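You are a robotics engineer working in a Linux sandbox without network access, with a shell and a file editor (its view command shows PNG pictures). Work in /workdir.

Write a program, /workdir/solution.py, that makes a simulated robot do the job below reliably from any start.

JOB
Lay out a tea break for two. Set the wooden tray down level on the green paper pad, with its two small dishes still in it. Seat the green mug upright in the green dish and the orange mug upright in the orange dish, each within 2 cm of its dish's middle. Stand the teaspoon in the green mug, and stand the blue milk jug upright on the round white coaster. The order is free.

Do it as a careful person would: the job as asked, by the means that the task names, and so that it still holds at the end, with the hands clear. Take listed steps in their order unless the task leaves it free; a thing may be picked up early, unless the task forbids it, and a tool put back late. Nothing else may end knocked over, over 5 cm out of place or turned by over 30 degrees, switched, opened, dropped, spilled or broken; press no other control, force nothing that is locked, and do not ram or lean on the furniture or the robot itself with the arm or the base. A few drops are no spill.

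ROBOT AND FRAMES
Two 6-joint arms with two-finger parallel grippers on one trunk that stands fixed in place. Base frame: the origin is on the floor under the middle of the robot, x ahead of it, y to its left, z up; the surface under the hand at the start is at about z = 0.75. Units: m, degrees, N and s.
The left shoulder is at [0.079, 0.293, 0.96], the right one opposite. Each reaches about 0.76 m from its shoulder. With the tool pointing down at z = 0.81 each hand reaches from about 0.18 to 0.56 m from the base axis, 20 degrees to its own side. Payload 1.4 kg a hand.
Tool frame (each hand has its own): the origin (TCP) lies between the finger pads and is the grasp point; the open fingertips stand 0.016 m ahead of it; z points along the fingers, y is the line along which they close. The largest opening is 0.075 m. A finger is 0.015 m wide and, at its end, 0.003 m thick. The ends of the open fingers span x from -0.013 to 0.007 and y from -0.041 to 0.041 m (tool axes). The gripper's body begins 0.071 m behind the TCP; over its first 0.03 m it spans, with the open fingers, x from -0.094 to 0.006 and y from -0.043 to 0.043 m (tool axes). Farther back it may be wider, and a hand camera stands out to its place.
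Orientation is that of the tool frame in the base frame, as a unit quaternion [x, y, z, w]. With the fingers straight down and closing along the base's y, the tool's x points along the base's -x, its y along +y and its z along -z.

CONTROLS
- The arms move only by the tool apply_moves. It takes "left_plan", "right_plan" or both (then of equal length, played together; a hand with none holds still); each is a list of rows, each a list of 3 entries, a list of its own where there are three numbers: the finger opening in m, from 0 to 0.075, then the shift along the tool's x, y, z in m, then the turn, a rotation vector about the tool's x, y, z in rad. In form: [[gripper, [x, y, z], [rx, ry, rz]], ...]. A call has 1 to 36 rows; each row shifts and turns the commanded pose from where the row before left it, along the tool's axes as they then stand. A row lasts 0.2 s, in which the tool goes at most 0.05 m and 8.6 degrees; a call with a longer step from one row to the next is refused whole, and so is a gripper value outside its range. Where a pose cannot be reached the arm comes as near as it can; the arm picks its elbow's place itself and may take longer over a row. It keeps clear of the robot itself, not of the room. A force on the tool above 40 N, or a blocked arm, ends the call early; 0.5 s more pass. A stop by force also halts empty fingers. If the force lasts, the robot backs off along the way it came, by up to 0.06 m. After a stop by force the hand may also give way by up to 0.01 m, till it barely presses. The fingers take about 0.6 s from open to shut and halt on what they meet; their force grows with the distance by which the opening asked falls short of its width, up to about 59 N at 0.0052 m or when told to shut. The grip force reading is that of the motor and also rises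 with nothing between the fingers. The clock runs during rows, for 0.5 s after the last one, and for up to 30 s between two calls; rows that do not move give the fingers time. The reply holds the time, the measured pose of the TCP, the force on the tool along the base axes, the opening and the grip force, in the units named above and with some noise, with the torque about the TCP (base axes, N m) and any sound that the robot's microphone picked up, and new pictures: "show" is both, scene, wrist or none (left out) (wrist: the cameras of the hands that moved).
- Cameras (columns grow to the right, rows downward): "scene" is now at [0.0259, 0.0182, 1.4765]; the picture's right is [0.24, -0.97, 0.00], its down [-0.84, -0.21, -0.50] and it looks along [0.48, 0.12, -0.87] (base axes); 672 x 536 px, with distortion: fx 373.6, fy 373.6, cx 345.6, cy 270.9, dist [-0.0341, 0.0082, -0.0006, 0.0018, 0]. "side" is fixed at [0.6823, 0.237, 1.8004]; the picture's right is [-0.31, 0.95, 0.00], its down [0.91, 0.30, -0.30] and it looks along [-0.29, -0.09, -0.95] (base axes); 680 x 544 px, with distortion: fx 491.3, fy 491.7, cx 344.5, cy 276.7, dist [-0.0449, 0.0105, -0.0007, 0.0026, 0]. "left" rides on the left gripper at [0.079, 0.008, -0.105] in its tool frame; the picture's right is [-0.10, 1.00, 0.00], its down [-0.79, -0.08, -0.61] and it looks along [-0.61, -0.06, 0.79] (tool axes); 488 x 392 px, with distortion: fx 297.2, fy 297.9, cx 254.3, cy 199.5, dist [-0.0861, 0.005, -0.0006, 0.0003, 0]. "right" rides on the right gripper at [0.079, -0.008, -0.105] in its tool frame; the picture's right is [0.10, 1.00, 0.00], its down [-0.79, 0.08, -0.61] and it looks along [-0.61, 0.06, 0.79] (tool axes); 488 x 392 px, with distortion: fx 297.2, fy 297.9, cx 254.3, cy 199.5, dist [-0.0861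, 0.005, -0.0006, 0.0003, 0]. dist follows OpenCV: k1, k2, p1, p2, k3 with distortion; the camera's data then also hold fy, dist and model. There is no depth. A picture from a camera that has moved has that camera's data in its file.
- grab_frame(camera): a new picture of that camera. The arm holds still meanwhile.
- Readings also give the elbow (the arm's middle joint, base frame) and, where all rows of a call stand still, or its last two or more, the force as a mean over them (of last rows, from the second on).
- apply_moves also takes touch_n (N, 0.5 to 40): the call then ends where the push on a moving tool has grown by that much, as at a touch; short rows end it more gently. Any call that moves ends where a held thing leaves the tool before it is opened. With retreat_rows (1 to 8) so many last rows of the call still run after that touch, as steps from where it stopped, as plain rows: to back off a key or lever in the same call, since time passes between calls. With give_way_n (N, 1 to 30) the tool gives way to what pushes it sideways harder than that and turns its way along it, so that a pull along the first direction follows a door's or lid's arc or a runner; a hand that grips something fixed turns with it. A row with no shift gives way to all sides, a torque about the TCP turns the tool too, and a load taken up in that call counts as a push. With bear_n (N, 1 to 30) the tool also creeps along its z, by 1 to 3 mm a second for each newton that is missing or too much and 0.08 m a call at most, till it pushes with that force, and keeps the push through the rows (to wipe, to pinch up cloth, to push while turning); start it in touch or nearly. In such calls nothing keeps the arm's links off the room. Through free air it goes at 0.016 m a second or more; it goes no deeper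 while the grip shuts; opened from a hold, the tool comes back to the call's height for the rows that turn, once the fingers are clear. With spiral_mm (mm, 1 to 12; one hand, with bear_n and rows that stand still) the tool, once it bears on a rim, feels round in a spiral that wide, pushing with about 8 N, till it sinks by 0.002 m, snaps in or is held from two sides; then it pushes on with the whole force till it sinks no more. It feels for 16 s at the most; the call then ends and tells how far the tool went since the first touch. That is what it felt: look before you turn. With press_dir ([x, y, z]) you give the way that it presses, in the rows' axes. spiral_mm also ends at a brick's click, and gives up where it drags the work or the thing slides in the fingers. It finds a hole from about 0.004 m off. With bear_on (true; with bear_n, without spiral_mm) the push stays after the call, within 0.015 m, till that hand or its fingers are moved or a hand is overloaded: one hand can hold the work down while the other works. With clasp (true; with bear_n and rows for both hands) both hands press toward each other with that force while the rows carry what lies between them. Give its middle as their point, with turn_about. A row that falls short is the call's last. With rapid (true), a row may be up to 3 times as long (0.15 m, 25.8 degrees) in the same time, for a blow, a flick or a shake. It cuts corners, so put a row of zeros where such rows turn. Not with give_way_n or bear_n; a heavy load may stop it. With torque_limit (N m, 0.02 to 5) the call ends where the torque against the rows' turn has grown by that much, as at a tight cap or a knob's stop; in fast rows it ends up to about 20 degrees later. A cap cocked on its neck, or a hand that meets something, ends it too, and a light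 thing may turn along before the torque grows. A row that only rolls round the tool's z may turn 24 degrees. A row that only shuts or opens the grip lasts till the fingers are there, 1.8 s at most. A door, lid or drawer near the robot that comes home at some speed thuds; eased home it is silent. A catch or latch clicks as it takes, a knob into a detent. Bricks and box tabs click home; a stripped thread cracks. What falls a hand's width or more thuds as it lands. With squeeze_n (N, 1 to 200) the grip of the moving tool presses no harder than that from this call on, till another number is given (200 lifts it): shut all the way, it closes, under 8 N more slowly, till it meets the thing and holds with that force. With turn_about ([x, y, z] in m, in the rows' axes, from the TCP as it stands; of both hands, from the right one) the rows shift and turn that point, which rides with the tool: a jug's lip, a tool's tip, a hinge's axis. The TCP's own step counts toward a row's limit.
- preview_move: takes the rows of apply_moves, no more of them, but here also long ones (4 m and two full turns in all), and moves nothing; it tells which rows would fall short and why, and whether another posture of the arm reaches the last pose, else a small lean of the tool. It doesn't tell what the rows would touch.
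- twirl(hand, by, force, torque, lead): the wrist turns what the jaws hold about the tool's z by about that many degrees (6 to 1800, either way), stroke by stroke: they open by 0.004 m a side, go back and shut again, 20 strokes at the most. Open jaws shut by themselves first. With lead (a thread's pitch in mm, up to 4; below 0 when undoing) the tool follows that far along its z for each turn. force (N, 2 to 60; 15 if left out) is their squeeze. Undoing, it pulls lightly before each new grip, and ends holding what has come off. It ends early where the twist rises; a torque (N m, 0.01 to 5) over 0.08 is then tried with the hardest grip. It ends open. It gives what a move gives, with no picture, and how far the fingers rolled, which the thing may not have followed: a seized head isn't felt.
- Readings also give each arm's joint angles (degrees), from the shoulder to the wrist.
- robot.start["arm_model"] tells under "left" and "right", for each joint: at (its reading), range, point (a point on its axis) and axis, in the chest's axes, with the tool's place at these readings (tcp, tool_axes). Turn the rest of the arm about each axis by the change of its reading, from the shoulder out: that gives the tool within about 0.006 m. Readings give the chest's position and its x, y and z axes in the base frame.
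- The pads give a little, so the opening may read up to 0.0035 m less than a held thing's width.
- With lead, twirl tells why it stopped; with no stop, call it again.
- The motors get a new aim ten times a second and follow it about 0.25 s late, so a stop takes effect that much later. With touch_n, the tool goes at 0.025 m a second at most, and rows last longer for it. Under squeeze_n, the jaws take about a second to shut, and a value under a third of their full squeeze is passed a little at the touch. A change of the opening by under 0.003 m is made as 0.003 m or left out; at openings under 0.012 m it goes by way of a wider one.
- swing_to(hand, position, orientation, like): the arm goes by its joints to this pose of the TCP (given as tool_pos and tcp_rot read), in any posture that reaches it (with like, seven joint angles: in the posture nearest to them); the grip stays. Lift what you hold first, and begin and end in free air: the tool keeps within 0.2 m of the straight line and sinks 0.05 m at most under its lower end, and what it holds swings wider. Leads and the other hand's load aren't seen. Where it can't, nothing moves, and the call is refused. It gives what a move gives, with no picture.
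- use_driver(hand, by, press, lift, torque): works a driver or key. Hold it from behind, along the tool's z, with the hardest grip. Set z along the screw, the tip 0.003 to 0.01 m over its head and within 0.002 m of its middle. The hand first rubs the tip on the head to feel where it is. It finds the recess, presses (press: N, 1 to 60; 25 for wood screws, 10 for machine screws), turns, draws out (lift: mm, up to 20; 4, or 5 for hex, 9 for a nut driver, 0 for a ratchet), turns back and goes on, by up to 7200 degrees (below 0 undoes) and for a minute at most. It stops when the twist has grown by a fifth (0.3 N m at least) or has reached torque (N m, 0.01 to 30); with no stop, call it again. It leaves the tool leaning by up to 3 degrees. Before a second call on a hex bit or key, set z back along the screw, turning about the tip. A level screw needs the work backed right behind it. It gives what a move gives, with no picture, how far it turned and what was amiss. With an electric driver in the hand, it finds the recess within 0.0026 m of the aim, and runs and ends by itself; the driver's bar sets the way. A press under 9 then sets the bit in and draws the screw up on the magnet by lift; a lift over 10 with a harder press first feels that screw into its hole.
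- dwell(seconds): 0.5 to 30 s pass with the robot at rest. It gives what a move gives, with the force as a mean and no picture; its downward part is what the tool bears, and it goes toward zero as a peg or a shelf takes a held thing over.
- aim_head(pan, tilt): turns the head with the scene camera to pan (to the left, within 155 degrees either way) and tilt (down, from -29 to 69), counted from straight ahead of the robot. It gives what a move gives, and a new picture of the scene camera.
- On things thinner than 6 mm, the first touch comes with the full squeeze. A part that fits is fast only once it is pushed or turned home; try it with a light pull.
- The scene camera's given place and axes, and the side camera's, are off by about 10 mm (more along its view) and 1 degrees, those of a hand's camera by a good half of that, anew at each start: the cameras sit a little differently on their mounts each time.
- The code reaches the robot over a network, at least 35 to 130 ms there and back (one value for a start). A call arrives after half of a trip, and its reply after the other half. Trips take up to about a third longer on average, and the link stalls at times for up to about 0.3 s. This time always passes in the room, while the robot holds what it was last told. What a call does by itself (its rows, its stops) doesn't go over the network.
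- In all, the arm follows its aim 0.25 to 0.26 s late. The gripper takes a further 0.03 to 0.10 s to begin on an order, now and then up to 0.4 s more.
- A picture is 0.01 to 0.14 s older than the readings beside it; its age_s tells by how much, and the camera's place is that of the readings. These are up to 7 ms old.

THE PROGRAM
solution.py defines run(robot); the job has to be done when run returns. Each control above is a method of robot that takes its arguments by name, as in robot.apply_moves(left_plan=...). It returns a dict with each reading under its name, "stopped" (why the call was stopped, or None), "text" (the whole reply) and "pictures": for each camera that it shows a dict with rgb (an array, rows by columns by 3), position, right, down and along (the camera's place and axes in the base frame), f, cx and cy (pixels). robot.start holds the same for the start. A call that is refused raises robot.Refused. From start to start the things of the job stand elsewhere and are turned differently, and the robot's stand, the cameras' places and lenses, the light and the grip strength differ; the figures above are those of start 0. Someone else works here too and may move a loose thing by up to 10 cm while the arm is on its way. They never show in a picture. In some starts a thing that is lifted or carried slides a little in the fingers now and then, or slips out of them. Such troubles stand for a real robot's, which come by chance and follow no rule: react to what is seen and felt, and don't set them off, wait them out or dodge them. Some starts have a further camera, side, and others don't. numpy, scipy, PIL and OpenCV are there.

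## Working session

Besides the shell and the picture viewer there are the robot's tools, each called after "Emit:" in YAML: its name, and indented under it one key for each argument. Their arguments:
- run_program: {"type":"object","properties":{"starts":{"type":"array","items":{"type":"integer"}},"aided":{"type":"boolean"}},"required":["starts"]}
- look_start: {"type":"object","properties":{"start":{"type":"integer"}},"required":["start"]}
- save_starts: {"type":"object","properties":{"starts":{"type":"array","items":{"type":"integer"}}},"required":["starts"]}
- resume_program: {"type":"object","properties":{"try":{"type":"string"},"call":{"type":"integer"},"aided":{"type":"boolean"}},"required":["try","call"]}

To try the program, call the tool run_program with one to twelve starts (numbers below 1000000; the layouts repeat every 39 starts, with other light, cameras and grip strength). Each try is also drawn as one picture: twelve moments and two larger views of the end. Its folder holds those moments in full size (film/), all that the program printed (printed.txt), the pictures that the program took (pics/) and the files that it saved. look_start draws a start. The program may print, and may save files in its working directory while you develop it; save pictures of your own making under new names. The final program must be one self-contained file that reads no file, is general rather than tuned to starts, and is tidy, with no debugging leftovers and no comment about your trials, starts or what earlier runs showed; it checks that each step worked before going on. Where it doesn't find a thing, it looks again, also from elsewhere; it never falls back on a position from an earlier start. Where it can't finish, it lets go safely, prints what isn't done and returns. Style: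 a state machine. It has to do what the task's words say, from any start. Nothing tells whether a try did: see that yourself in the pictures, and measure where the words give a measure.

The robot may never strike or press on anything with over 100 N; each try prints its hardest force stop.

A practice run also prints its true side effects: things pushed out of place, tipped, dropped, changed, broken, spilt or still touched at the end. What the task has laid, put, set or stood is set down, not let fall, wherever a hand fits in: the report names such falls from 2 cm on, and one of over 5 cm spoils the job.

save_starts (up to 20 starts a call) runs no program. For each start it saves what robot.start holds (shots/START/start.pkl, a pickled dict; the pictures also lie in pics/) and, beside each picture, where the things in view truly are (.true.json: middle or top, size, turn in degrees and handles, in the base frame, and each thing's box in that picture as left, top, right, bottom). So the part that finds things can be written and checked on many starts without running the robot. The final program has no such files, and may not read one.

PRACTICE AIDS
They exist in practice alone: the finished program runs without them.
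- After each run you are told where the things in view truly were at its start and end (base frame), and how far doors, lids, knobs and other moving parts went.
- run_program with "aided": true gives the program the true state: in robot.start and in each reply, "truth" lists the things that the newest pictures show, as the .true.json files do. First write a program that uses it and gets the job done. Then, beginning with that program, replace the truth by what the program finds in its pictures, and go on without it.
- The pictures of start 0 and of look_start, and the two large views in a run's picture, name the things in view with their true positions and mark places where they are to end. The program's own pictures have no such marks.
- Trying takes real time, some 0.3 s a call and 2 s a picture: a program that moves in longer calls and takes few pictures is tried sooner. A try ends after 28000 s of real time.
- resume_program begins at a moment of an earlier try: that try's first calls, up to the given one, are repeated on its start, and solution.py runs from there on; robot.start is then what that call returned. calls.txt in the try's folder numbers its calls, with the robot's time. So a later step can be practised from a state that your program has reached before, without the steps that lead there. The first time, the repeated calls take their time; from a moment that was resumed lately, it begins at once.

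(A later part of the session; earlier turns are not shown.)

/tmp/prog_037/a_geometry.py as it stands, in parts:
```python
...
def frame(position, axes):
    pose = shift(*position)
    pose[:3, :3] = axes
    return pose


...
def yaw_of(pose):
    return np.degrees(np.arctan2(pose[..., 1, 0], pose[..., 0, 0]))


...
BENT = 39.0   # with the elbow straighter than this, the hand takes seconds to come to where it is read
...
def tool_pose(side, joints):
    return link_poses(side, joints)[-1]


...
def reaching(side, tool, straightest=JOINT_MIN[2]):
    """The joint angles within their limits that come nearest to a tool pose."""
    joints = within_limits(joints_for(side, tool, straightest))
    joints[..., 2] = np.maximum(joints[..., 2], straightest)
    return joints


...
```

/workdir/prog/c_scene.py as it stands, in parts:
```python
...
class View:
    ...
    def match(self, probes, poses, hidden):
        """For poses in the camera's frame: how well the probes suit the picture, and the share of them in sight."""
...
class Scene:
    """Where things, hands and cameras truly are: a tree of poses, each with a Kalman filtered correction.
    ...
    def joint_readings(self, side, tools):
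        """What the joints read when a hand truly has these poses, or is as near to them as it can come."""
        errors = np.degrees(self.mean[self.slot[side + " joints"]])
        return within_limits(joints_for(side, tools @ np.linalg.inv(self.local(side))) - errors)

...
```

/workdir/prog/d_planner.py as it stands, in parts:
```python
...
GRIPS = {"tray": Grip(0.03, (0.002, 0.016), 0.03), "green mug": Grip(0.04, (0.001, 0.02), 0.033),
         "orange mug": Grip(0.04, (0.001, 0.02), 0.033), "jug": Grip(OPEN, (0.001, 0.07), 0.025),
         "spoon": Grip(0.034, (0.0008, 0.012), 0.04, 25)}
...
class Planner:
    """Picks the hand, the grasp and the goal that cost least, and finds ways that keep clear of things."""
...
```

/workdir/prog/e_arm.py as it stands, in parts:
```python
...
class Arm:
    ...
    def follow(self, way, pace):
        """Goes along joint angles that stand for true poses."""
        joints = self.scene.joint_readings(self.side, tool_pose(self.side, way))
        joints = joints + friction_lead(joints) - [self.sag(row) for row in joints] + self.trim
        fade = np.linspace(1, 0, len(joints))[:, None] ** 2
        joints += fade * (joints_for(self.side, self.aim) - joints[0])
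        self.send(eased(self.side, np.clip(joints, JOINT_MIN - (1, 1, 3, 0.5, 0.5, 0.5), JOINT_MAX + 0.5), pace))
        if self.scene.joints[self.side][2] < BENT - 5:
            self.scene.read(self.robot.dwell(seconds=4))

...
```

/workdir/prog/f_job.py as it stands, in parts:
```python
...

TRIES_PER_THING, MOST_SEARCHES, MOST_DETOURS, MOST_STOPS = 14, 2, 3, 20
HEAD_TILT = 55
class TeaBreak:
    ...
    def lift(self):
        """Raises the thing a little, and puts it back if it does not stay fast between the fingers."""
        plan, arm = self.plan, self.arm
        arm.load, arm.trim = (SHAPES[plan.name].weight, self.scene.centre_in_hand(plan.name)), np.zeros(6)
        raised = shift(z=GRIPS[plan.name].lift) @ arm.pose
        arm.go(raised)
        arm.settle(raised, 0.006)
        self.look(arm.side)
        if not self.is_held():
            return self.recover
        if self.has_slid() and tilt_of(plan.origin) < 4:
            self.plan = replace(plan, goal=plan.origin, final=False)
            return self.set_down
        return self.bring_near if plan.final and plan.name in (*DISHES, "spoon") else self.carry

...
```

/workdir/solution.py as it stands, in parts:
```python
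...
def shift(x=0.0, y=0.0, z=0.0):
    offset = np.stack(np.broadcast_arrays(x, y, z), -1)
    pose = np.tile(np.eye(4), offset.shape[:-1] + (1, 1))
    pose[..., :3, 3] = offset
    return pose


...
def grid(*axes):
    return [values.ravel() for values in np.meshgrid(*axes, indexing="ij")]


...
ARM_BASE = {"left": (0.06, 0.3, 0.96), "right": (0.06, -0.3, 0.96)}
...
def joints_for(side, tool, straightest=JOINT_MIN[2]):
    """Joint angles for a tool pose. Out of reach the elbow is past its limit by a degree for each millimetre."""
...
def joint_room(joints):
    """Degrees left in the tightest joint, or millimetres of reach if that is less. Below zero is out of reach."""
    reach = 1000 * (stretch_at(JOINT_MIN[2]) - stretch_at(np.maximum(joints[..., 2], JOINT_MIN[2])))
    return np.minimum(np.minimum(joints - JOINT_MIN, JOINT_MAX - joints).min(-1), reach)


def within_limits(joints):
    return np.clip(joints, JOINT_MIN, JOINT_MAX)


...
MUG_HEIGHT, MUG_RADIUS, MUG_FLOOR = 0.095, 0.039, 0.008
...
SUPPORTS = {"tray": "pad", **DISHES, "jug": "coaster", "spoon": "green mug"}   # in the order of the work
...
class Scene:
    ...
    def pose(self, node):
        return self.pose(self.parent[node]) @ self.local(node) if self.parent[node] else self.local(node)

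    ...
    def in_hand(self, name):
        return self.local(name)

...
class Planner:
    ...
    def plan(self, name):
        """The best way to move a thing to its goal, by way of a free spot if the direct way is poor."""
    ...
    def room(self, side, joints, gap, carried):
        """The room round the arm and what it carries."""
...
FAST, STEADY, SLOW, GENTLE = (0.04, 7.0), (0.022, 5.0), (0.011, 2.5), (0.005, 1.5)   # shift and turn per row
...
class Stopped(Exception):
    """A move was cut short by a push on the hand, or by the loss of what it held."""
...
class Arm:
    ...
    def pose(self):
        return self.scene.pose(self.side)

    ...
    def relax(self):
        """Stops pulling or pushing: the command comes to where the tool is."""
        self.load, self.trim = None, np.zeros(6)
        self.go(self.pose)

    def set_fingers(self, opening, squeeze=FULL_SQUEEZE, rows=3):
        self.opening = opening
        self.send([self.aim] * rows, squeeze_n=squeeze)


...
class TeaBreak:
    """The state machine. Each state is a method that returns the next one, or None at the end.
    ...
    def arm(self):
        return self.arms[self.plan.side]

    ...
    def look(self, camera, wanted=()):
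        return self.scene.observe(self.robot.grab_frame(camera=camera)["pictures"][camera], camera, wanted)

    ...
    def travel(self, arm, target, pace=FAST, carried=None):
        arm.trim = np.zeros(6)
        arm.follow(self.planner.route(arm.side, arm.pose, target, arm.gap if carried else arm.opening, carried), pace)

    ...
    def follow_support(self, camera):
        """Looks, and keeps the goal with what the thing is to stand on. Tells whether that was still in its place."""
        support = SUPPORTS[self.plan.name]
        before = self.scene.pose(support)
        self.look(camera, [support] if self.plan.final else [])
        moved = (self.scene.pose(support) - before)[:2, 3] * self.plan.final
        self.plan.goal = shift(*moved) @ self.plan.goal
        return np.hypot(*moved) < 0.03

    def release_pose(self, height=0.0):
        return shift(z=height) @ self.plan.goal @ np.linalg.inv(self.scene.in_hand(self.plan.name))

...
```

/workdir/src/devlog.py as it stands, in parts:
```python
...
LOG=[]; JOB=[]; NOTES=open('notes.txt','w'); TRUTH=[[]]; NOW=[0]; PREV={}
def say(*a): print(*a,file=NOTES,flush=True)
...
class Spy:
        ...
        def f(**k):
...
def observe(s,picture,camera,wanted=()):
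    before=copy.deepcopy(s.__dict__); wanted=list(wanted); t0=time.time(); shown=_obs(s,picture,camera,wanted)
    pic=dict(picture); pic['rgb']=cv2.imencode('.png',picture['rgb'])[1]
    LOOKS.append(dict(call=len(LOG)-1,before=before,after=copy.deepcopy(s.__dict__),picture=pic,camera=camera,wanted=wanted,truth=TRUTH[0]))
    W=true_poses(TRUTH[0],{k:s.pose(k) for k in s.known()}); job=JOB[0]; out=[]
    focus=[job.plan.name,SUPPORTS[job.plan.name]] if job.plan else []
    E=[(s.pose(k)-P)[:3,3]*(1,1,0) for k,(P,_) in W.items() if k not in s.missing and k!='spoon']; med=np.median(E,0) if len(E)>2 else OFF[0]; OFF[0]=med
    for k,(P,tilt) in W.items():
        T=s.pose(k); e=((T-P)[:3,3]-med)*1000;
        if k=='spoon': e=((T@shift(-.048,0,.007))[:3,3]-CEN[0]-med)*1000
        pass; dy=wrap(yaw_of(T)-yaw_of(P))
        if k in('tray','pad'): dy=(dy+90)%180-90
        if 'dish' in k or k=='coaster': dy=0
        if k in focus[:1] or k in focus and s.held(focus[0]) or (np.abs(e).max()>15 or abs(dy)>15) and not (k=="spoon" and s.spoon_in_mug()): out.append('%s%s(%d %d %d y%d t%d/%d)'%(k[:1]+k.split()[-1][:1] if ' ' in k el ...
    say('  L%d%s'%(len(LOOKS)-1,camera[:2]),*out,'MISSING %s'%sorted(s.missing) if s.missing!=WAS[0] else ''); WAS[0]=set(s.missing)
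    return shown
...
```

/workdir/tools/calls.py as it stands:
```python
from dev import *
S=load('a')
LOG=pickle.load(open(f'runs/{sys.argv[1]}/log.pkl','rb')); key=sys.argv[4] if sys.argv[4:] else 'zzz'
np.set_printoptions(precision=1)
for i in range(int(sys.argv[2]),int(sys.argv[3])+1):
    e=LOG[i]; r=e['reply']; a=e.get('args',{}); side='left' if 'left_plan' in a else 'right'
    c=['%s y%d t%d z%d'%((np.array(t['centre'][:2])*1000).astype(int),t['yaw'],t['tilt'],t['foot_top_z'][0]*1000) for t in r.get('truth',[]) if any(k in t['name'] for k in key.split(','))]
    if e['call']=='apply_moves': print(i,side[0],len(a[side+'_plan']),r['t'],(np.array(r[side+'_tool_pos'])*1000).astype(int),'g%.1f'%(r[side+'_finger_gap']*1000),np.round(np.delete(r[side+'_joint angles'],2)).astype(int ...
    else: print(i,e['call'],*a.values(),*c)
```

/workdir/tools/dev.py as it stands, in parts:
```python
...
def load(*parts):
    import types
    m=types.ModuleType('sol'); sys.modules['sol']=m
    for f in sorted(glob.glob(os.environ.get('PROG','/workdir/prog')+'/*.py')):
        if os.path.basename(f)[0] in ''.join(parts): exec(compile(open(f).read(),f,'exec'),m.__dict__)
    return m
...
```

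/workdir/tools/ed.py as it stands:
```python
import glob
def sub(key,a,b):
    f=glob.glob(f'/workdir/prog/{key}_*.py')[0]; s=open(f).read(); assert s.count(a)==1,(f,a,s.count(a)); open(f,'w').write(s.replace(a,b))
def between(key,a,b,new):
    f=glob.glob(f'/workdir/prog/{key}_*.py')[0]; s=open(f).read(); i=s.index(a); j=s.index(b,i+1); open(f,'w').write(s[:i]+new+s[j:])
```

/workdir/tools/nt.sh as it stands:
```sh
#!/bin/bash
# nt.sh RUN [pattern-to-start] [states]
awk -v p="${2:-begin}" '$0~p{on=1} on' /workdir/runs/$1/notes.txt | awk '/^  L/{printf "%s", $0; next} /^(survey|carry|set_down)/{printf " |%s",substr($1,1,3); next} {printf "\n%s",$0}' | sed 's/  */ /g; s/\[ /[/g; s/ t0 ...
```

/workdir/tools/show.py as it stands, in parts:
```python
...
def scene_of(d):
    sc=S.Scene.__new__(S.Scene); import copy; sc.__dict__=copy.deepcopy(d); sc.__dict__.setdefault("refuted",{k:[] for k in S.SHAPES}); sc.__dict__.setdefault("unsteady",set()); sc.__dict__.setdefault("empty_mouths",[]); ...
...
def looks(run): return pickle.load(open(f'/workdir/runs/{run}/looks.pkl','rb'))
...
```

View /workdir/out/m1.png

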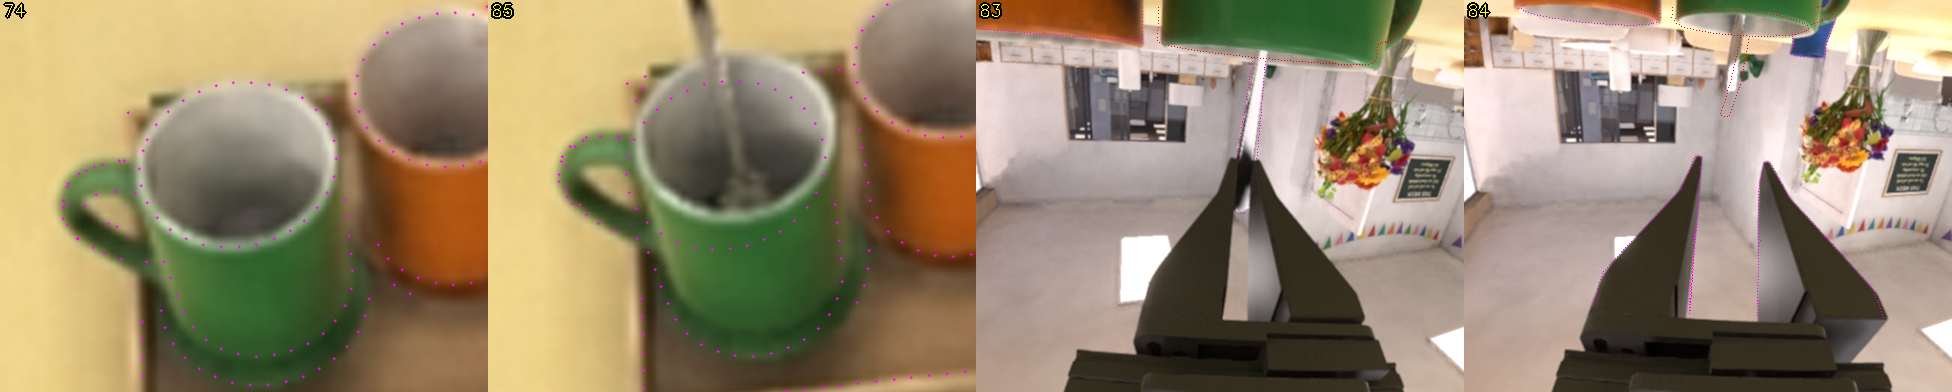

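```bash
cd /workdir; cat > /tmp/e5.py <<'EOF'
import sys; sys.path.insert(0,'tools')
from ed import *
sub('f','''        self.look(camera, [support] if self.plan.final else [])
''','''        inside_mug = self.into_mug and (self.scene.pose("spoon") - before)[2, 3] < MUG_HEIGHT / 2
        self.look(camera, [support] if self.plan.final and not inside_mug else [])
''')
EOF
python3 /tmp/e5.py; cat > src/fardrop.py <<'EOF'
del SUPPORTS['jug']
DROPPED=[]; _bn=TeaBreak.bring_near
RNG=np.random.default_rng()
def bring_near(s):
    if s.plan.name=='spoon' and not DROPPED:
        DROPPED.append(1); arm=s.arm; end=s.release_pose(s.arrival_height); goal=end@s.scene.in_hand('spoon')
        x,y=grid(np.arange(.1,.4,.01),np.arange(-.1,.1,.02)); off=shift(x,y,-.06); P=off@goal
        reach=np.minimum(*(np.hypot(*(P[:,:2,3]-f[:2]).T) for f in ARM_BASE.values())); J=joints_for(arm.side,off@end)
        ok=(joint_room(J)>3)&(s.planner.room(arm.side,within_limits(J),.01,'spoon')>.015)
        i=np.argmin(abs(reach-.655)+~ok+RNG.uniform(0,.01,len(ok)))
        s.travel(arm,off[i]@end,STEADY,'spoon'); arm.relax(); arm.set_fingers(0.03); say('DROP',round(reach[i],3)); raise Stopped('drop')
    return _bn(s)
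TeaBreak.bring_near=bring_near
EOF
sed -i "s/    say('  L%d%s'%(len(LOOKS)-1,camera\[:2\]),\*out,/    say('  L%d%s%s'%(len(LOOKS)-1,camera[:2],'~' if s.turned_over else ''),*out,/" src/devlog.py; grep -c turned_over src/devlog.py; cat tools/build.sh; tools/build.sh dev fardrop; tail -3 solution.py
```

```text
1
#!/bin/bash
cd /workdir; python3 - "$@" <<'P'
import sys,glob
s='\n\n'.join(open(f).read().strip('\n')+'\n' for f in sorted(glob.glob('prog/*.py')))
if sys.argv[1:2]==['dev']: s+=open('src/devlog.py').read()
for x in sys.argv[2:]: s+='\n'+open(f'src/{x}.py').read()
open('solution.py','w').write(s); compile(s,'s','exec'); print(len(s.splitlines()),'lines')
P
2161 lines
        s.travel(arm,off[i]@end,STEADY,'spoon'); arm.relax(); arm.set_fingers(0.03); say('DROP',round(reach[i],3)); raise Stopped('drop')
    return _bn(s)
TeaBreak.bring_near=bring_near
```

Emit:
run_program:
  starts: [1066,1053,1058,1060,1063,1067]

```text
start 1066: the program ran to its end; ended at 496 s after 239 calls; force stops 0; side effects: none; picture: runs/038_start1066/film.png
truly, at the start (base frame, m): finished work tray middle [0.65, 0.06, 0.765], turned -90.0 degrees; paper pad middle [0.433, 0.023, 0.753], turned -1.0 degrees; mug middle [0.394, 0.429, 0.797], turned -90.0 degrees; clay trinket dish middle [0.635, 0.104, 0.764], turned -90.0 degrees; mug middle [0.36, -0.261, 0.797], turned -90.0 degrees; clay trinket dish middle [0.665, 0.016, 0.764], turned -90.0 degrees; teaspoon middle [0.671, -0.221, 0.757], turned 142.0 degrees; milk jug middle [0.551, 0.296, 0.8], turned 0.0 degrees; coaster blank middle [0.649, 0.445, 0.752], turned -163.0 degrees
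truly, at the end (base frame, m): finished work tray middle [0.435, 0.019, 0.772], turned -92.0 degrees; paper pad middle [0.433, 0.023, 0.753], turned -1.0 degrees; mug middle [0.414, 0.074, 0.827], turned 140.0 degrees; clay trinket dish middle [0.422, 0.063, 0.771], turned -92.0 degrees; mug middle [0.466, -0.031, 0.827], turned -31.0 degrees; clay trinket dish middle [0.45, -0.026, 0.771], turned -92.0 degrees; teaspoon middle [0.416, 0.057, 0.846], turned 0.0 degrees; milk jug middle [0.551, 0.296, 0.8], turned 0.0 degrees; coaster blank middle [0.649, 0.445, 0.752], turned -163.0 degrees
tries {'tray': 1, 'green mug': 1, 'orange mug': 1, 'spoon': 7} stops 3 t 496.3

start 1053: the program ran to its end; ended at 439 s after 193 calls; force stops 0; side effects: none; picture: runs/038_start1053/film.png
truly, at the start (base frame, m): finished work tray middle [0.65, 0.05, 0.765], turned -90.0 degrees; paper pad middle [0.423, 0.06, 0.753], turned -90.0 degrees; mug middle [0.429, 0.388, 0.797], turned -90.0 degrees; clay trinket dish middle [0.635, 0.094, 0.764], turned -90.0 degrees; mug middle [0.356, -0.135, 0.797], turned -90.0 degrees; clay trinket dish middle [0.665, 0.006, 0.764], turned -90.0 degrees; teaspoon middle [0.53, -0.13, 0.757], turned -45.0 degrees; milk jug middle [0.587, 0.527, 0.8], turned 33.0 degrees; coaster blank middle [0.725, 0.304, 0.752], turned 23.0 degrees
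truly, at the end (base frame, m): finished work tray middle [0.426, 0.067, 0.772], turned -91.0 degrees; paper pad middle [0.421, 0.06, 0.753], turned -90.0 degrees; mug middle [0.399, 0.117, 0.827], turned 167.0 degrees; clay trinket dish middle [0.412, 0.11, 0.771], turned -91.0 degrees; mug middle [0.452, 0.013, 0.827], turned -40.0 degrees; clay trinket dish middle [0.441, 0.022, 0.771], turned -91.0 degrees; teaspoon middle [0.437, 0.123, 0.852], turned -155.0 degrees; milk jug middle [0.587, 0.527, 0.8], turned 33.0 degrees; coaster blank middle [0.725, 0.304, 0.752], turned 23.0 degrees
tries {'tray': 1, 'green mug': 1, 'orange mug': 1, 'spoon': 5} stops 1 t 438.9

start 1058: the program ran to its end; ended at 511 s after 246 calls; force stops 0; side effects: none; picture: runs/038_start1058/film.png
truly, at the start (base frame, m): finished work tray middle [0.684, 0.0, 0.765], turned -90.0 degrees; paper pad middle [0.457, 0.01, 0.753], turned -90.0 degrees; mug middle [0.348, 0.198, 0.797], turned -90.0 degrees; clay trinket dish middle [0.669, 0.044, 0.764], turned -90.0 degrees; mug middle [0.52, -0.17, 0.797], turned -90.0 degrees; clay trinket dish middle [0.699, -0.044, 0.764], turned -90.0 degrees; teaspoon middle [0.666, -0.306, 0.757], turned 178.0 degrees; milk jug middle [0.471, 0.364, 0.8], turned 41.0 degrees; coaster blank middle [0.776, 0.414, 0.752], turned 2.0 degrees
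truly, at the end (base frame, m): finished work tray middle [0.468, 0.017, 0.772], turned -88.0 degrees; paper pad middle [0.454, 0.009, 0.753], turned -89.0 degrees; mug middle [0.468, 0.07, 0.827], turned 67.0 degrees; clay trinket dish middle [0.452, 0.06, 0.771], turned -89.0 degrees; mug middle [0.472, -0.036, 0.827], turned -148.0 degrees; clay trinket dish middle [0.48, -0.029, 0.771], turned -88.0 degrees; teaspoon middle [0.468, 0.033, 0.851], turned 115.0 degrees; milk jug middle [0.471, 0.364, 0.8], turned 41.0 degrees; coaster blank middle [0.776, 0.414, 0.752], turned 2.0 degrees
tries {'tray': 3, 'green mug': 1, 'orange mug': 1, 'spoon': 6} stops 1 t 511.1

start 1060: the program ran to its end; ended at 668 s after 309 calls; force stops 0; side effects: milk jug tipped; picture: runs/038_start1060/film.png
truly, at the start (base frame, m): finished work tray middle [0.68, 0.0, 0.765], turned -90.0 degrees; paper pad middle [0.442, -0.001, 0.753], turned 176.0 degrees; mug middle [0.487, 0.342, 0.797], turned -90.0 degrees; clay trinket dish middle [0.665, 0.044, 0.764], turned -90.0 degrees; mug middle [0.488, -0.258, 0.797], turned -90.0 degrees; clay trinket dish middle [0.695, -0.044, 0.764], turned -90.0 degrees; teaspoon middle [0.644, -0.222, 0.757], turned -164.0 degrees; milk jug middle [0.616, 0.314, 0.8], turned 87.0 degrees; coaster blank middle [0.78, 0.267, 0.752], turned -24.0 degrees
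truly, at the end (base frame, m): finished work tray middle [0.444, 0.004, 0.772], turned -93.0 degrees; paper pad middle [0.442, -0.001, 0.753], turned 176.0 degrees; mug middle [0.415, 0.054, 0.827], turned 175.0 degrees; clay trinket dish middle [0.431, 0.049, 0.771], turned -93.0 degrees; mug middle [0.475, -0.045, 0.827], turned -29.0 degrees; clay trinket dish middle [0.456, -0.041, 0.771], turned -93.0 degrees; teaspoon middle [0.451, 0.057, 0.849], turned -167.0 degrees; milk jug middle [0.573, 0.379, 0.779], turned 23.0 degrees; coaster blank middle [0.78, 0.267, 0.752], turned -24.0 degrees
tries {'tray': 2, 'green mug': 1, 'orange mug': 1, 'spoon': 13} stops 1 t 667.6

start 1063: the program ran to its end; ended at 658 s after 316 calls; force stops 0; side effects: none; picture: runs/038_start1063/film.png
truly, at the start (base frame, m): finished work tray middle [0.72, -0.05, 0.765], turned -90.0 degrees; paper pad middle [0.399, -0.057, 0.753], turned 22.0 degrees; mug middle [0.495, 0.339, 0.797], turned -90.0 degrees; clay trinket dish middle [0.705, -0.006, 0.764], turned -90.0 degrees; mug middle [0.438, -0.331, 0.797], turned -90.0 degrees; clay trinket dish middle [0.735, -0.094, 0.764], turned -90.0 degrees; teaspoon middle [0.642, -0.398, 0.757], turned -48.0 degrees; milk jug middle [0.668, 0.386, 0.8], turned 57.0 degrees; coaster blank middle [0.626, 0.201, 0.752], turned 70.0 degrees
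truly, at the end (base frame, m): finished work tray middle [0.402, -0.055, 0.772], turned -65.0 degrees; paper pad middle [0.399, -0.057, 0.753], turned 22.0 degrees; mug middle [0.35, -0.022, 0.827], turned -154.0 degrees; clay trinket dish middle [0.366, -0.018, 0.771], turned -74.0 degrees; mug middle [0.407, -0.118, 0.827], turned -17.0 degrees; clay trinket dish middle [0.393, -0.112, 0.771], turned -58.0 degrees; teaspoon middle [0.364, -0.032, 0.849], turned 94.0 degrees; milk jug middle [0.668, 0.386, 0.8], turned 57.0 degrees; coaster blank middle [0.626, 0.201, 0.752], turned 70.0 degrees
tries {'tray': 3, 'green mug': 1, 'orange mug': 3, 'spoon': 6} stops 3 t 658.2

start 1067: the program ran to its end; ended at 420 s after 196 calls; force stops 0; side effects: none; picture: runs/038_start1067/film.png
truly, at the start (base frame, m): finished work tray middle [0.685, -0.1, 0.765], turned -90.0 degrees; paper pad middle [0.36, -0.066, 0.753], turned 103.0 degrees; mug middle [0.373, 0.153, 0.797], turned -90.0 degrees; clay trinket dish middle [0.67, -0.056, 0.764], turned -90.0 degrees; mug middle [0.498, -0.279, 0.797], turned -90.0 degrees; clay trinket dish middle [0.7, -0.144, 0.764], turned -90.0 degrees; teaspoon middle [0.643, -0.405, 0.757], turned -11.0 degrees; milk jug middle [0.593, 0.294, 0.8], turned 107.0 degrees; coaster blank middle [0.749, 0.267, 0.752], turned -6.0 degrees
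truly, at the end (base frame, m): finished work tray middle [0.363, -0.063, 0.772], turned -77.0 degrees; paper pad middle [0.36, -0.066, 0.753], turned 103.0 degrees; mug middle [0.329, -0.03, 0.827], turned -177.0 degrees; clay trinket dish middle [0.339, -0.023, 0.771], turned -76.0 degrees; mug middle [0.403, -0.103, 0.827], turned -1.0 degrees; clay trinket dish middle [0.387, -0.102, 0.771], turned -77.0 degrees; teaspoon middle [0.352, -0.004, 0.853], turned -102.0 degrees; milk jug middle [0.593, 0.294, 0.8], turned 107.0 degrees; coaster blank middle [0.749, 0.267, 0.752], turned -6.0 degrees
tries {'tray': 3, 'green mug': 1, 'orange mug': 1, 'spoon': 3} stops 1 t 420.0
```

```bash
cd /workdir; tools/nt.sh 038_start1060 "DROP" 60 200; echo; tools/nt.sh 038_start1066 "DROP" 40 160
```

```text
DROP 0.657
recover c142 t288 spoon r [659 67 956] gap30.2
back_off c142 t288 spoon r [659 67 956] gap30.2 off[102 4 -189 11 -84 12] |sur L57sc 
approach c147 t299 spoon* l [251 521 1019] gap26.9 cost4.8 tilt50 L58le MISSING ['spoon']
back_off c149 t306 spoon* l [646 89 847] gap11.8 off[-14 14 -98 0 0 0] |sur L59sc MISSING []
approach c154 t319 spoon* l [251 521 1020] gap11.8 cost5.9 tilt50 L60le MISSING ['spoon']
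back_off c156 t326 spoon* l [648 90 846] gap11.8 off[-21 15 -90 -1 1 -1] |sur L61sc 
search c161 t340 L62si MISSING []
approach c162 t340 spoon* l [249 519 1019] gap11.8 cost3.4 tilt50 L63le MISSING ['spoon']
back_off c164 t347 spoon* l [635 78 848] gap11.8 off[-15 19 -95 1 0 0] |sur L64sc 
search c169 t360 L65si MISSING []
approach c170 t360 spoon* l [248 518 1019] gap11.8 cost4.4 tilt50 L66le 
back_off c172 t368 spoon* l [630 77 844] gap11.8 off[-77 166 92 86 -102 114] |sur L67sc 
approach c177 t381 spoon* l [249 520 1020] gap11.8 cost5.9 tilt45 L68le L69le 
drag c181 t390 spoon* l [671 54 799] gap11.8 |sur L70sc 
approach c189 t413 spoon* l [249 519 1020] gap0.0 cost5.4 tilt39 L71le L72le L73le 
grasp c195 t425 spoon* l [677 158 799] gap33.9 off[-3 1 -40 0 0 0] L74le L75le 
back_off c201 t439 spoon* l [689 159 768] gap33.9 off[8 3 -8 0 2 2] |sur L76sc 
approach c207 t456 spoon* l [250 521 1019] gap33.9 cost5.1 tilt39 L77le L78le L79le L80le 
grasp c215 t470 spoon* l [672 161 799] gap33.9 off[-3 0 -40 0 0 0] L81le L82le L83le 
lift c226 t496 spoon* l [705 157 766] gap5.4 off[0 0 0 0 0 0] L84le |car L85sc L86le |set L87le L88le 
let_go c243 t537 spoon* l [466 315 768] gap5.3 off[6 0 0] L89le |sur L90sc MISSING ['jug']
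search c249 t549 L91si MISSING []
approach c250 t549 spoon* l [250 518 1021] gap25.3 cost1.8 tilt30 L92le MISSING ['spoon']
back_off c252 t556 spoon* l [454 295 866] gap34.2 off[-16 0 -104 -1 0 -2] |sur L93sc MISSING []
approach c257 t567 spoon* l [247 517 1021] gap34.2 cost2.1 tilt20 L94le L95le 
grasp c261 t579 spoon* l [470 319 807] gap34.2 off[0 -2 -41 0 0 0] L96le 
lift c265 t588 spoon* l [472 331 768] gap6.2 off[0 -1 0 -5 0 14] L97le |car L98sc L99le |set L100le 
let_go c273 t599 spoon* l [443 341 771] gap6.1 off[3 2 1] L101le |sur L102sc 
approach c279 t612 spoon l [248 518 1024] gap25.9 cost1.9 tilt30 L103le L104le 
grasp c283 t619 spoon l [438 399 805] gap33.9 off[4 3 -40 0 0 0] L105le 
lift c287 t628 spoon l [439 386 770] gap8.0 off[-1 0 0 0 5 0] L106le 
bring_near c289 t631 spoon l [437 385 809] gap8.0 L107le |car L108sc L109le L110le |set L111le L112le L113le 
let_go c303 t655 spoon l [429 48 923] gap8.0 off[0 1 2] L114le MISSING ['spoon'] |sur L115sc MISSING []
finish c309 t667 
```

```bash
cd /workdir; OMP_NUM_THREADS=1 python3 tools/show.py 038_start1060 58 60 63 66 68 76 84 85 86 87 90 92; python3 tools/calls.py 038_start1060 226 245 | cut -c1-200;  grep -n DROP -A70 runs/038_start1066/notes.txt | grep -v "^[0-9]*-  L" | cut -c1-120 | head -50
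```

```text
226 l 8 496.5 [700 167 757] g5.4 [13 81 29 29 93  0] F [ 2 -1  4]
227 l 13 499.7 [706 164 815] g5.4 [13 78 24 35 93  0] F [2 0 1]
228 dwell 4
229 l 8 506.4 [692 169 778] g5.4 [12 81 24 37 93  0] F [-1  0 -1]
230 dwell 4
231 l 8 513.1 [700 165 804] g5.4 [13 76 29 33 93  0] F [-10   2  -1]
232 dwell 4
233 l 5 519.2 [695 168 781] g5.4 [12 82 21 38 93  0] F [ 5 -2 -1]
234 dwell 4
235 grab_frame left
236 l 31 530.7 [442 322 800] g5.3 [  7  29 115  21 127  59] F [-5  1  1]
237 grab_frame scene
238 grab_frame left
239 l 8 533.4 [454 319 778] g5.3 [  7  33 114  16 126  60] F [-3 -1  2]
240 grab_frame left
241 l 5 535.2 [449 321 774] g5.3 [  7  35 113  20 127  60] F [-3  1  0]
242 grab_frame left
243 l 9 537.8 [455 322 763] g5.3 [  7  36 114  15 128  60] F [0 0 4]
244 l 5 539.3 [455 322 763] g5.3 [  7  36 114  15 128  60] F [ 2  1 -1]
245 l 3 540.7 [455 322 763] g25.3 [  7  36 114  15 128  60] F [ 2  0 -1]
```

View /workdir/out/m1.png

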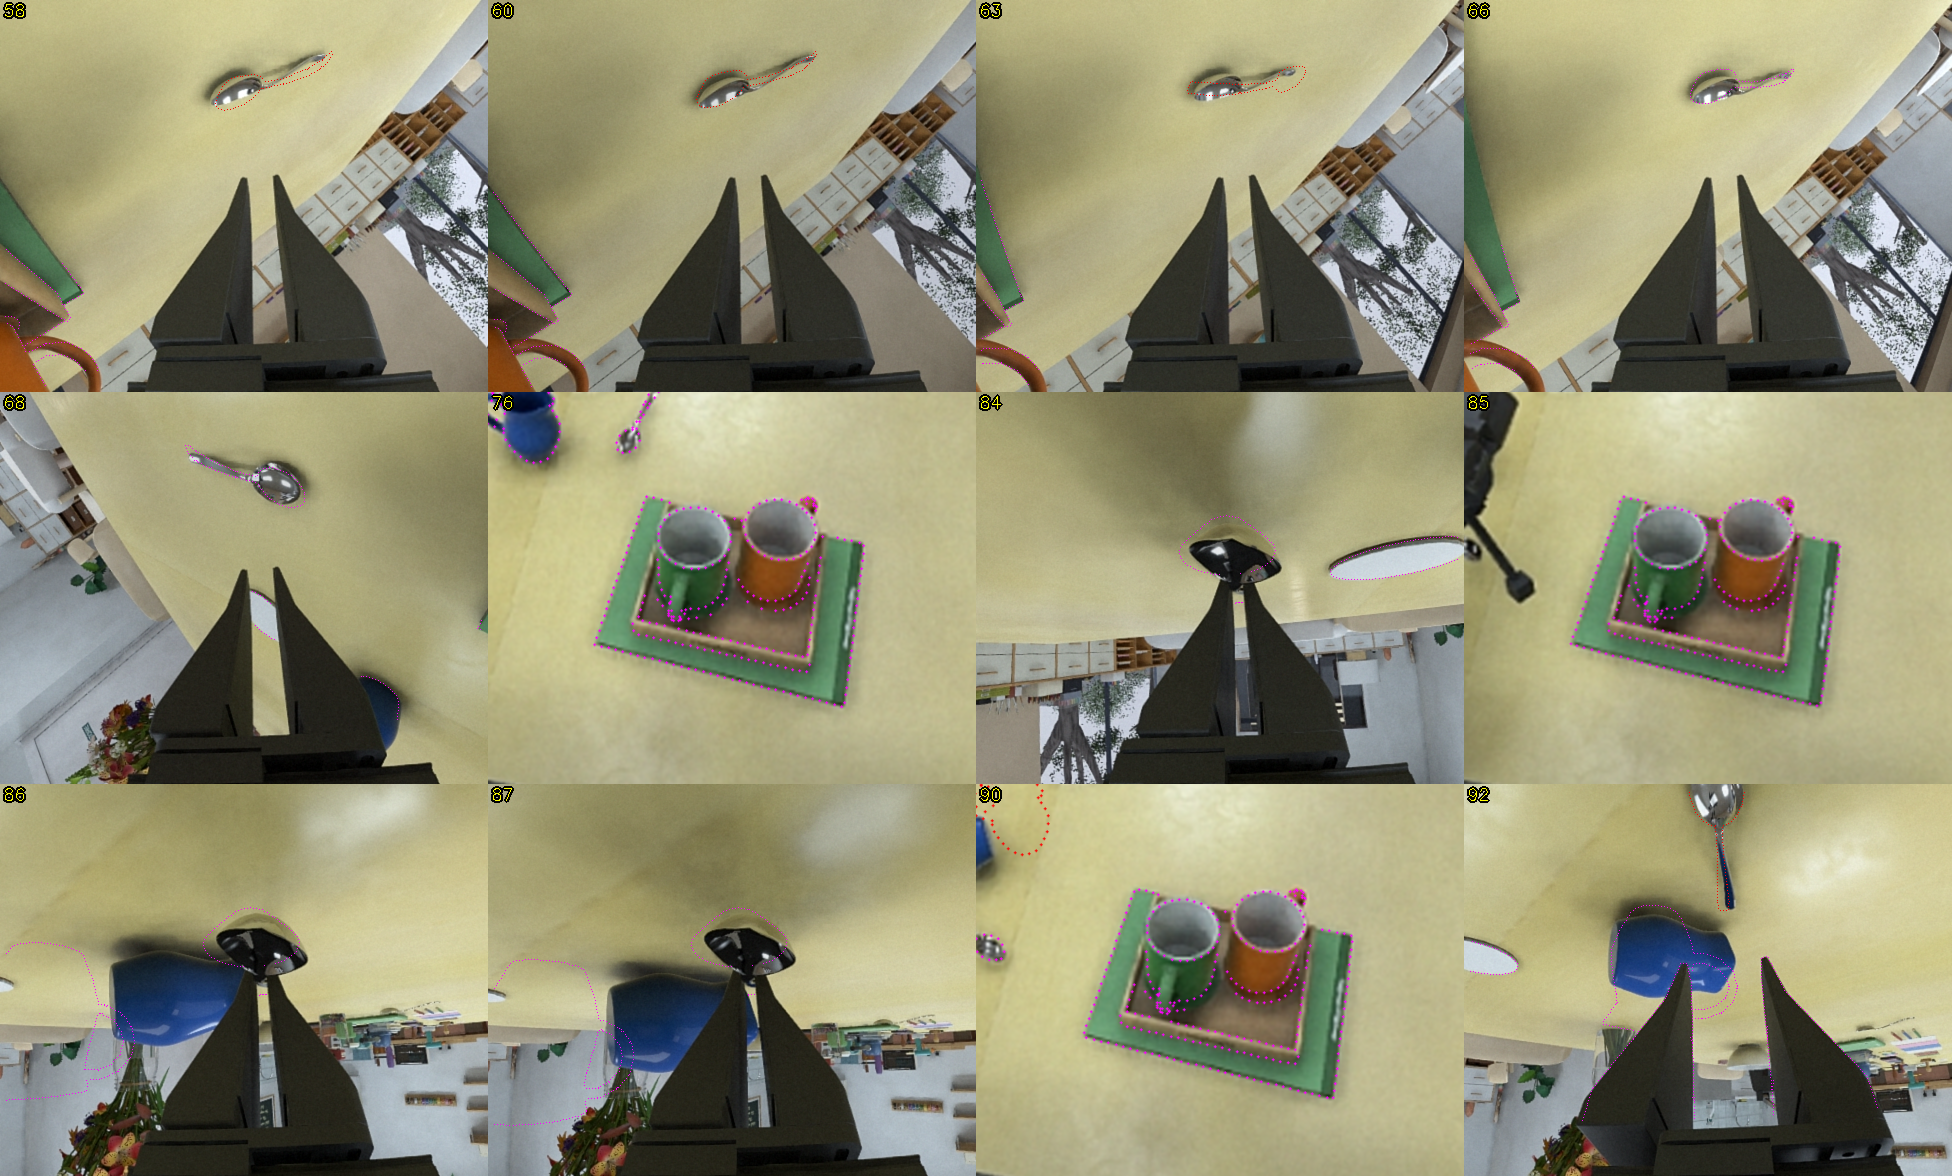

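```bash
cd /workdir; cat > /tmp/room.py <<'EOF'
import sys; sys.path.insert(0,'tools')
from show import *
D=load('abcde'); run='038_start1060'
LK=looks(run); LOG=pickle.load(open(f'runs/{run}/log.pkl','rb'))
sc=D.Scene.__new__(D.Scene); sc.__dict__=scene_of(LK[84]['after']).__dict__; P=D.Planner(sc)
rows=LOG[236]['args']['left_plan']; r=LOG[236]['reply']
end=D.frame(r['left_tool_pos'],D.Rotation.from_quat(r['left_tcp_rot']).as_matrix())
T=[end]
for g,s,w in rows[::-1]: T.insert(0,T[0]@np.linalg.inv(D.frame(s,D.Rotation.from_rotvec(w).as_matrix())))
J=D.joints_for('left',np.array(T))+np.degrees(sc.mean[sc.slot['left joints']])
for j,t,rm in zip(J,T,P.room('left',J,.005,'spoon')): print(np.round(t[:3,3]*1000),np.round(j),round(rm*1000))
print(sc.pose('jug')[:3,3],D.yaw_of(sc.pose('jug')),D.BENT); print(r['text'][:600])
EOF
OMP_NUM_THREADS=1 python3 /tmp/room.py | awk 'NR%2==1 || NR>32'; for s in 1066 1053 1058 1063 1067; do echo $s; grep -A200 DROP runs/038_start$s/notes.txt | grep -E "^(drag|back_off|let_go|search|recover)|STOP|~" | awk '{printf "%s ",($1 ~ /^L/)? "~" : substr($1,1,4)}'; echo; done
```

```text
[692. 168. 786.] [-13.  77.  30.  32.  -3.  -3.] 29
[689. 169. 807.] [-13.  74.  31.  34.  -3.  -3.] 50
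[680. 171. 849.] [-13.  68.  33.  38.  -3.  -2.] 72
[674. 172. 890.] [-13.  65.  30.  44.  -3.  -2.] 81
[662. 187. 905.] [-12.  62.  32.  47.  -6.  -8.] 82
[643. 205. 910.] [-12.  57.  40.  47. -10. -15.] 77
[620. 224. 913.] [-11.  50.  50.  46. -15. -23.] 64
[591. 244. 915.] [-10.  44.  61.  45. -19. -31.] 52
[558. 265. 916.] [-10.  37.  72.  44. -24. -39.] 49
[521. 286. 914.] [ -9.  30.  84.  43. -29. -47.] 56
[484. 305. 912.] [ -8.  23.  94.  42. -33. -55.] 90
[448. 323. 906.] [ -8.  17. 104.  40. -37. -61.] 119
[445. 323. 864.] [ -8.  21. 109.  33. -37. -61.] 102
[443. 323. 821.] [ -8.  26. 114.  24. -37. -61.] 60
[443. 323. 800.] [ -8.  28. 115.  19. -37. -61.] 38
[443. 323. 800.] [ -8.  28. 115.  19. -37. -61.] 38
[0.6229 0.2905 0.7502] 87.74639959798307 39.0
t: 530.7
left_tool_pos: [0.4426, 0.3227, 0.8002]
left_tcp_rot: [-0.45, 0.827, 0.196, 0.274]
left_wrist_force: [-4.9, 1.3, 1.1]
left_mean force: [-4.81, 0.75, 1.06]
left_moment: [-0.03, 0.05, -0.03]
left_finger_gap: 0.0053
left_gripper_force: 26.3
left_joint angles: [7.1, 28.9, 0.0, 115.2, 21.0, 126.9, 59.2]
left_elbow: [0.2058, 0.282, 1.1911]
right_tool_pos: [0.2523, -0.5206, 1.0173]
right_tcp_rot: [0.375, 0.923, -0.024, 0.083]
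right_wrist_force: [-0.4, 0.7, -1.0]
right_mean force: [-0.05, 0.29, -0.03]
right_moment: [-0.02, -0.05, -0.01]
right_finger_gap: 0.0342
right_gripper_force: 0.1
right_
1066

1053
reco back drag let_ let_ 
1058
reco back back drag let_ let_ 
1063
reco back back back sear sear let_ let_ drag let_ let_ 
1067
reco back ~ ~ ~ ~ ~ ~ ~ ~ ~ ~ let_ ~ ~ ~ ~ ~ ~ ~ ~ ~ ~ ~ let_ ~ ~ 
```

```bash
cd /workdir; cat > /tmp/dw.py <<'EOF'
import pickle,sys,numpy as np
run,a,b,side=sys.argv[1],int(sys.argv[2]),int(sys.argv[3]),sys.argv[4]
LOG=pickle.load(open(f'runs/{run}/log.pkl','rb'))
for i in range(a,b):
    e=LOG[i]; r=e['reply']
    if side+'_tool_pos' in r: print(i,e['call'],r['t'],np.round(np.array(r[side+'_tool_pos'])*1000),np.round(r[side+'_joint angles']),{k:str(v)[:150] for k,v in r.items() if 'reach' in k or 'short' in k or k=='sound' or 'note' in k})
print(LOG[int(sys.argv[5])]['reply']['text'][560:])
EOF
python3 /tmp/dw.py 038_start1060 218 238 left 236; grep -n "BENT" prog/*.py; sed -n '/^def reaching/,/^def /p' prog/a_geometry.py; ls runs/038_start1060/film
```

```text
219 apply_moves 479.4 [682. 169. 763.] [13. 77.  0. 36. 30. 94.  2.] {}
221 apply_moves 481.2 [692. 170. 758.] [12. 81.  0. 30. 31. 94.  0.] {}
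222 dwell 485.8 [692. 170. 759.] [12. 81.  0. 30. 31. 94.  0.] {}
224 apply_moves 488.4 [692. 170. 758.] [12. 80.  0. 31. 30. 93.  0.] {}
225 dwell 493.0 [692. 170. 758.] [12. 80.  0. 31. 30. 93.  0.] {}
226 apply_moves 496.5 [700. 167. 757.] [13. 81.  0. 29. 29. 93. -0.] {}
227 apply_moves 499.7 [706. 165. 815.] [13. 78.  0. 24. 35. 93. -0.] {}
228 dwell 504.2 [706. 165. 815.] [13. 78.  0. 24. 35. 93. -0.] {}
229 apply_moves 506.4 [692. 169. 778.] [12. 81.  0. 24. 37. 93. -0.] {}
230 dwell 510.9 [692. 169. 778.] [12. 81.  0. 24. 37. 93. -0.] {}
231 apply_moves 513.1 [701. 165. 804.] [13. 76.  0. 29. 33. 93. -0.] {}
232 dwell 517.6 [701. 165. 805.] [13. 76.  0. 29. 33. 93. -0.] {}
233 apply_moves 519.2 [696. 169. 782.] [12. 82.  0. 21. 38. 93.  0.] {}
234 dwell 523.7 [694. 170. 778.] [12. 82.  0. 22. 38. 93.  0.] {}
236 apply_moves 530.7 [443. 323. 800.] [  7.  29.   0. 115.  21. 127.  59.] {}
: 0.0342
right_gripper_force: 0.1
right_joint angles: [-49.3, 5.5, 0.0, 89.3, 75.3, 88.1, -4.9]
right_elbow: [0.09, -0.3341, 1.223]
left joints allow a turn about the tool's z of: [190.0, -50.0]
chest position: [-0.0001, -0.0002, 0.9602]
chest axes: [[1.0, 0.0, 0.0], [0.0, 1.0, 0.0], [0.0, 0.0, 1.0]]
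head pan, tilt: [10.2, 54.9]
prog/a_geometry.py:111:BENT = 39.0   # with the elbow straighter than this, the hand takes seconds to come to where it is read
prog/d_planner.py:167:    straightest = np.minimum(reaching(side, tool)[..., 2], BENT)
prog/d_planner.py:187:    return reaching(side, poses, min(first[2], last[2], BENT))
prog/d_planner.py:253:        cost += ramp(np.minimum(joints[:, 2], lifted[:, 2]), BENT + 5, BENT - 10)
prog/d_planner.py:425:        usable = (joint_room(joints) > 3) & (joints[:, 2] > BENT)
prog/e_arm.py:78:        if self.scene.joints[self.side][2] < BENT - 5:
def reaching(side, tool, straightest=JOINT_MIN[2]):
    """The joint angles within their limits that come nearest to a tool pose."""
    joints = within_limits(joints_for(side, tool, straightest))
    joints[..., 2] = np.maximum(joints[..., 2], straightest)
    return joints


def jacobian(side, joints):
00_0s.png
01_39s.png
02_84s.png
03_122s.png
04_182s.png
05_237s.png
06_320s.png
07_381s.png
08_456s.png
09_531s.png
10_612s.png
11_668s.png
```

```bash
cd /workdir; cat > /tmp/e6.py <<'EOF'
import sys; sys.path.insert(0,'tools')
from ed import *
sub('f','''        raised = shift(z=GRIPS[plan.name].lift) @ arm.pose
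''','''        raised = tool_pose(arm.side, reaching(arm.side, shift(z=GRIPS[plan.name].lift) @ arm.pose, BENT))
''')
sub('e','''        joints = self.scene.joint_readings(self.side, tool_pose(self.side, way))
''','''        elbow_before = self.scene.joints[self.side][2]
        joints = self.scene.joint_readings(self.side, tool_pose(self.side, way))
''')
sub('e','''        if self.scene.joints[self.side][2] < BENT - 5:''','''        if min(elbow_before, self.scene.joints[self.side][2]) < BENT - 5:''')
sub('f','''= 14, 2, 3, 20''','''= 20, 2, 3, 20''')
EOF
python3 /tmp/e6.py; cat > /tmp/elb.py <<'EOF'
import pickle,glob,re,numpy as np
out=[]
for f in sorted(glob.glob('runs/03[578]*/notes.txt')):
    LOG=None
    for l in open(f):
        m=re.match(r'(lift|let_go) c(\d+) t\d+ (.*?) ([lr]) \[',l)
        if m:
            LOG=LOG or pickle.load(open(f.replace('notes.txt','log.pkl'),'rb'))
            side={'l':'left','r':'right'}[m[4]]; e=LOG[int(m[2])]['reply'].get(side+'_joint angles')
            if e and e[3]<40: out.append(f"{f[5:8]}/{f[14:18]} {m[1]} {m[3]} {e[3]:.0f}")
print(' | '.join(out))
EOF
python3 /tmp/elb.py; tools/build.sh dev
```

```text
035/1056 let_go jug 23 | 035/1060 lift jug 38 | 035/1061 lift tray 34 | 035/1064 lift spoon* 39 | 037/1068 lift spoon 30 | 037/1072 let_go tray* 22 | 037/1076 lift tray 38 | 038/1060 lift spoon* 29 | 038/1066 lift spoon* 26
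2148 lines
```

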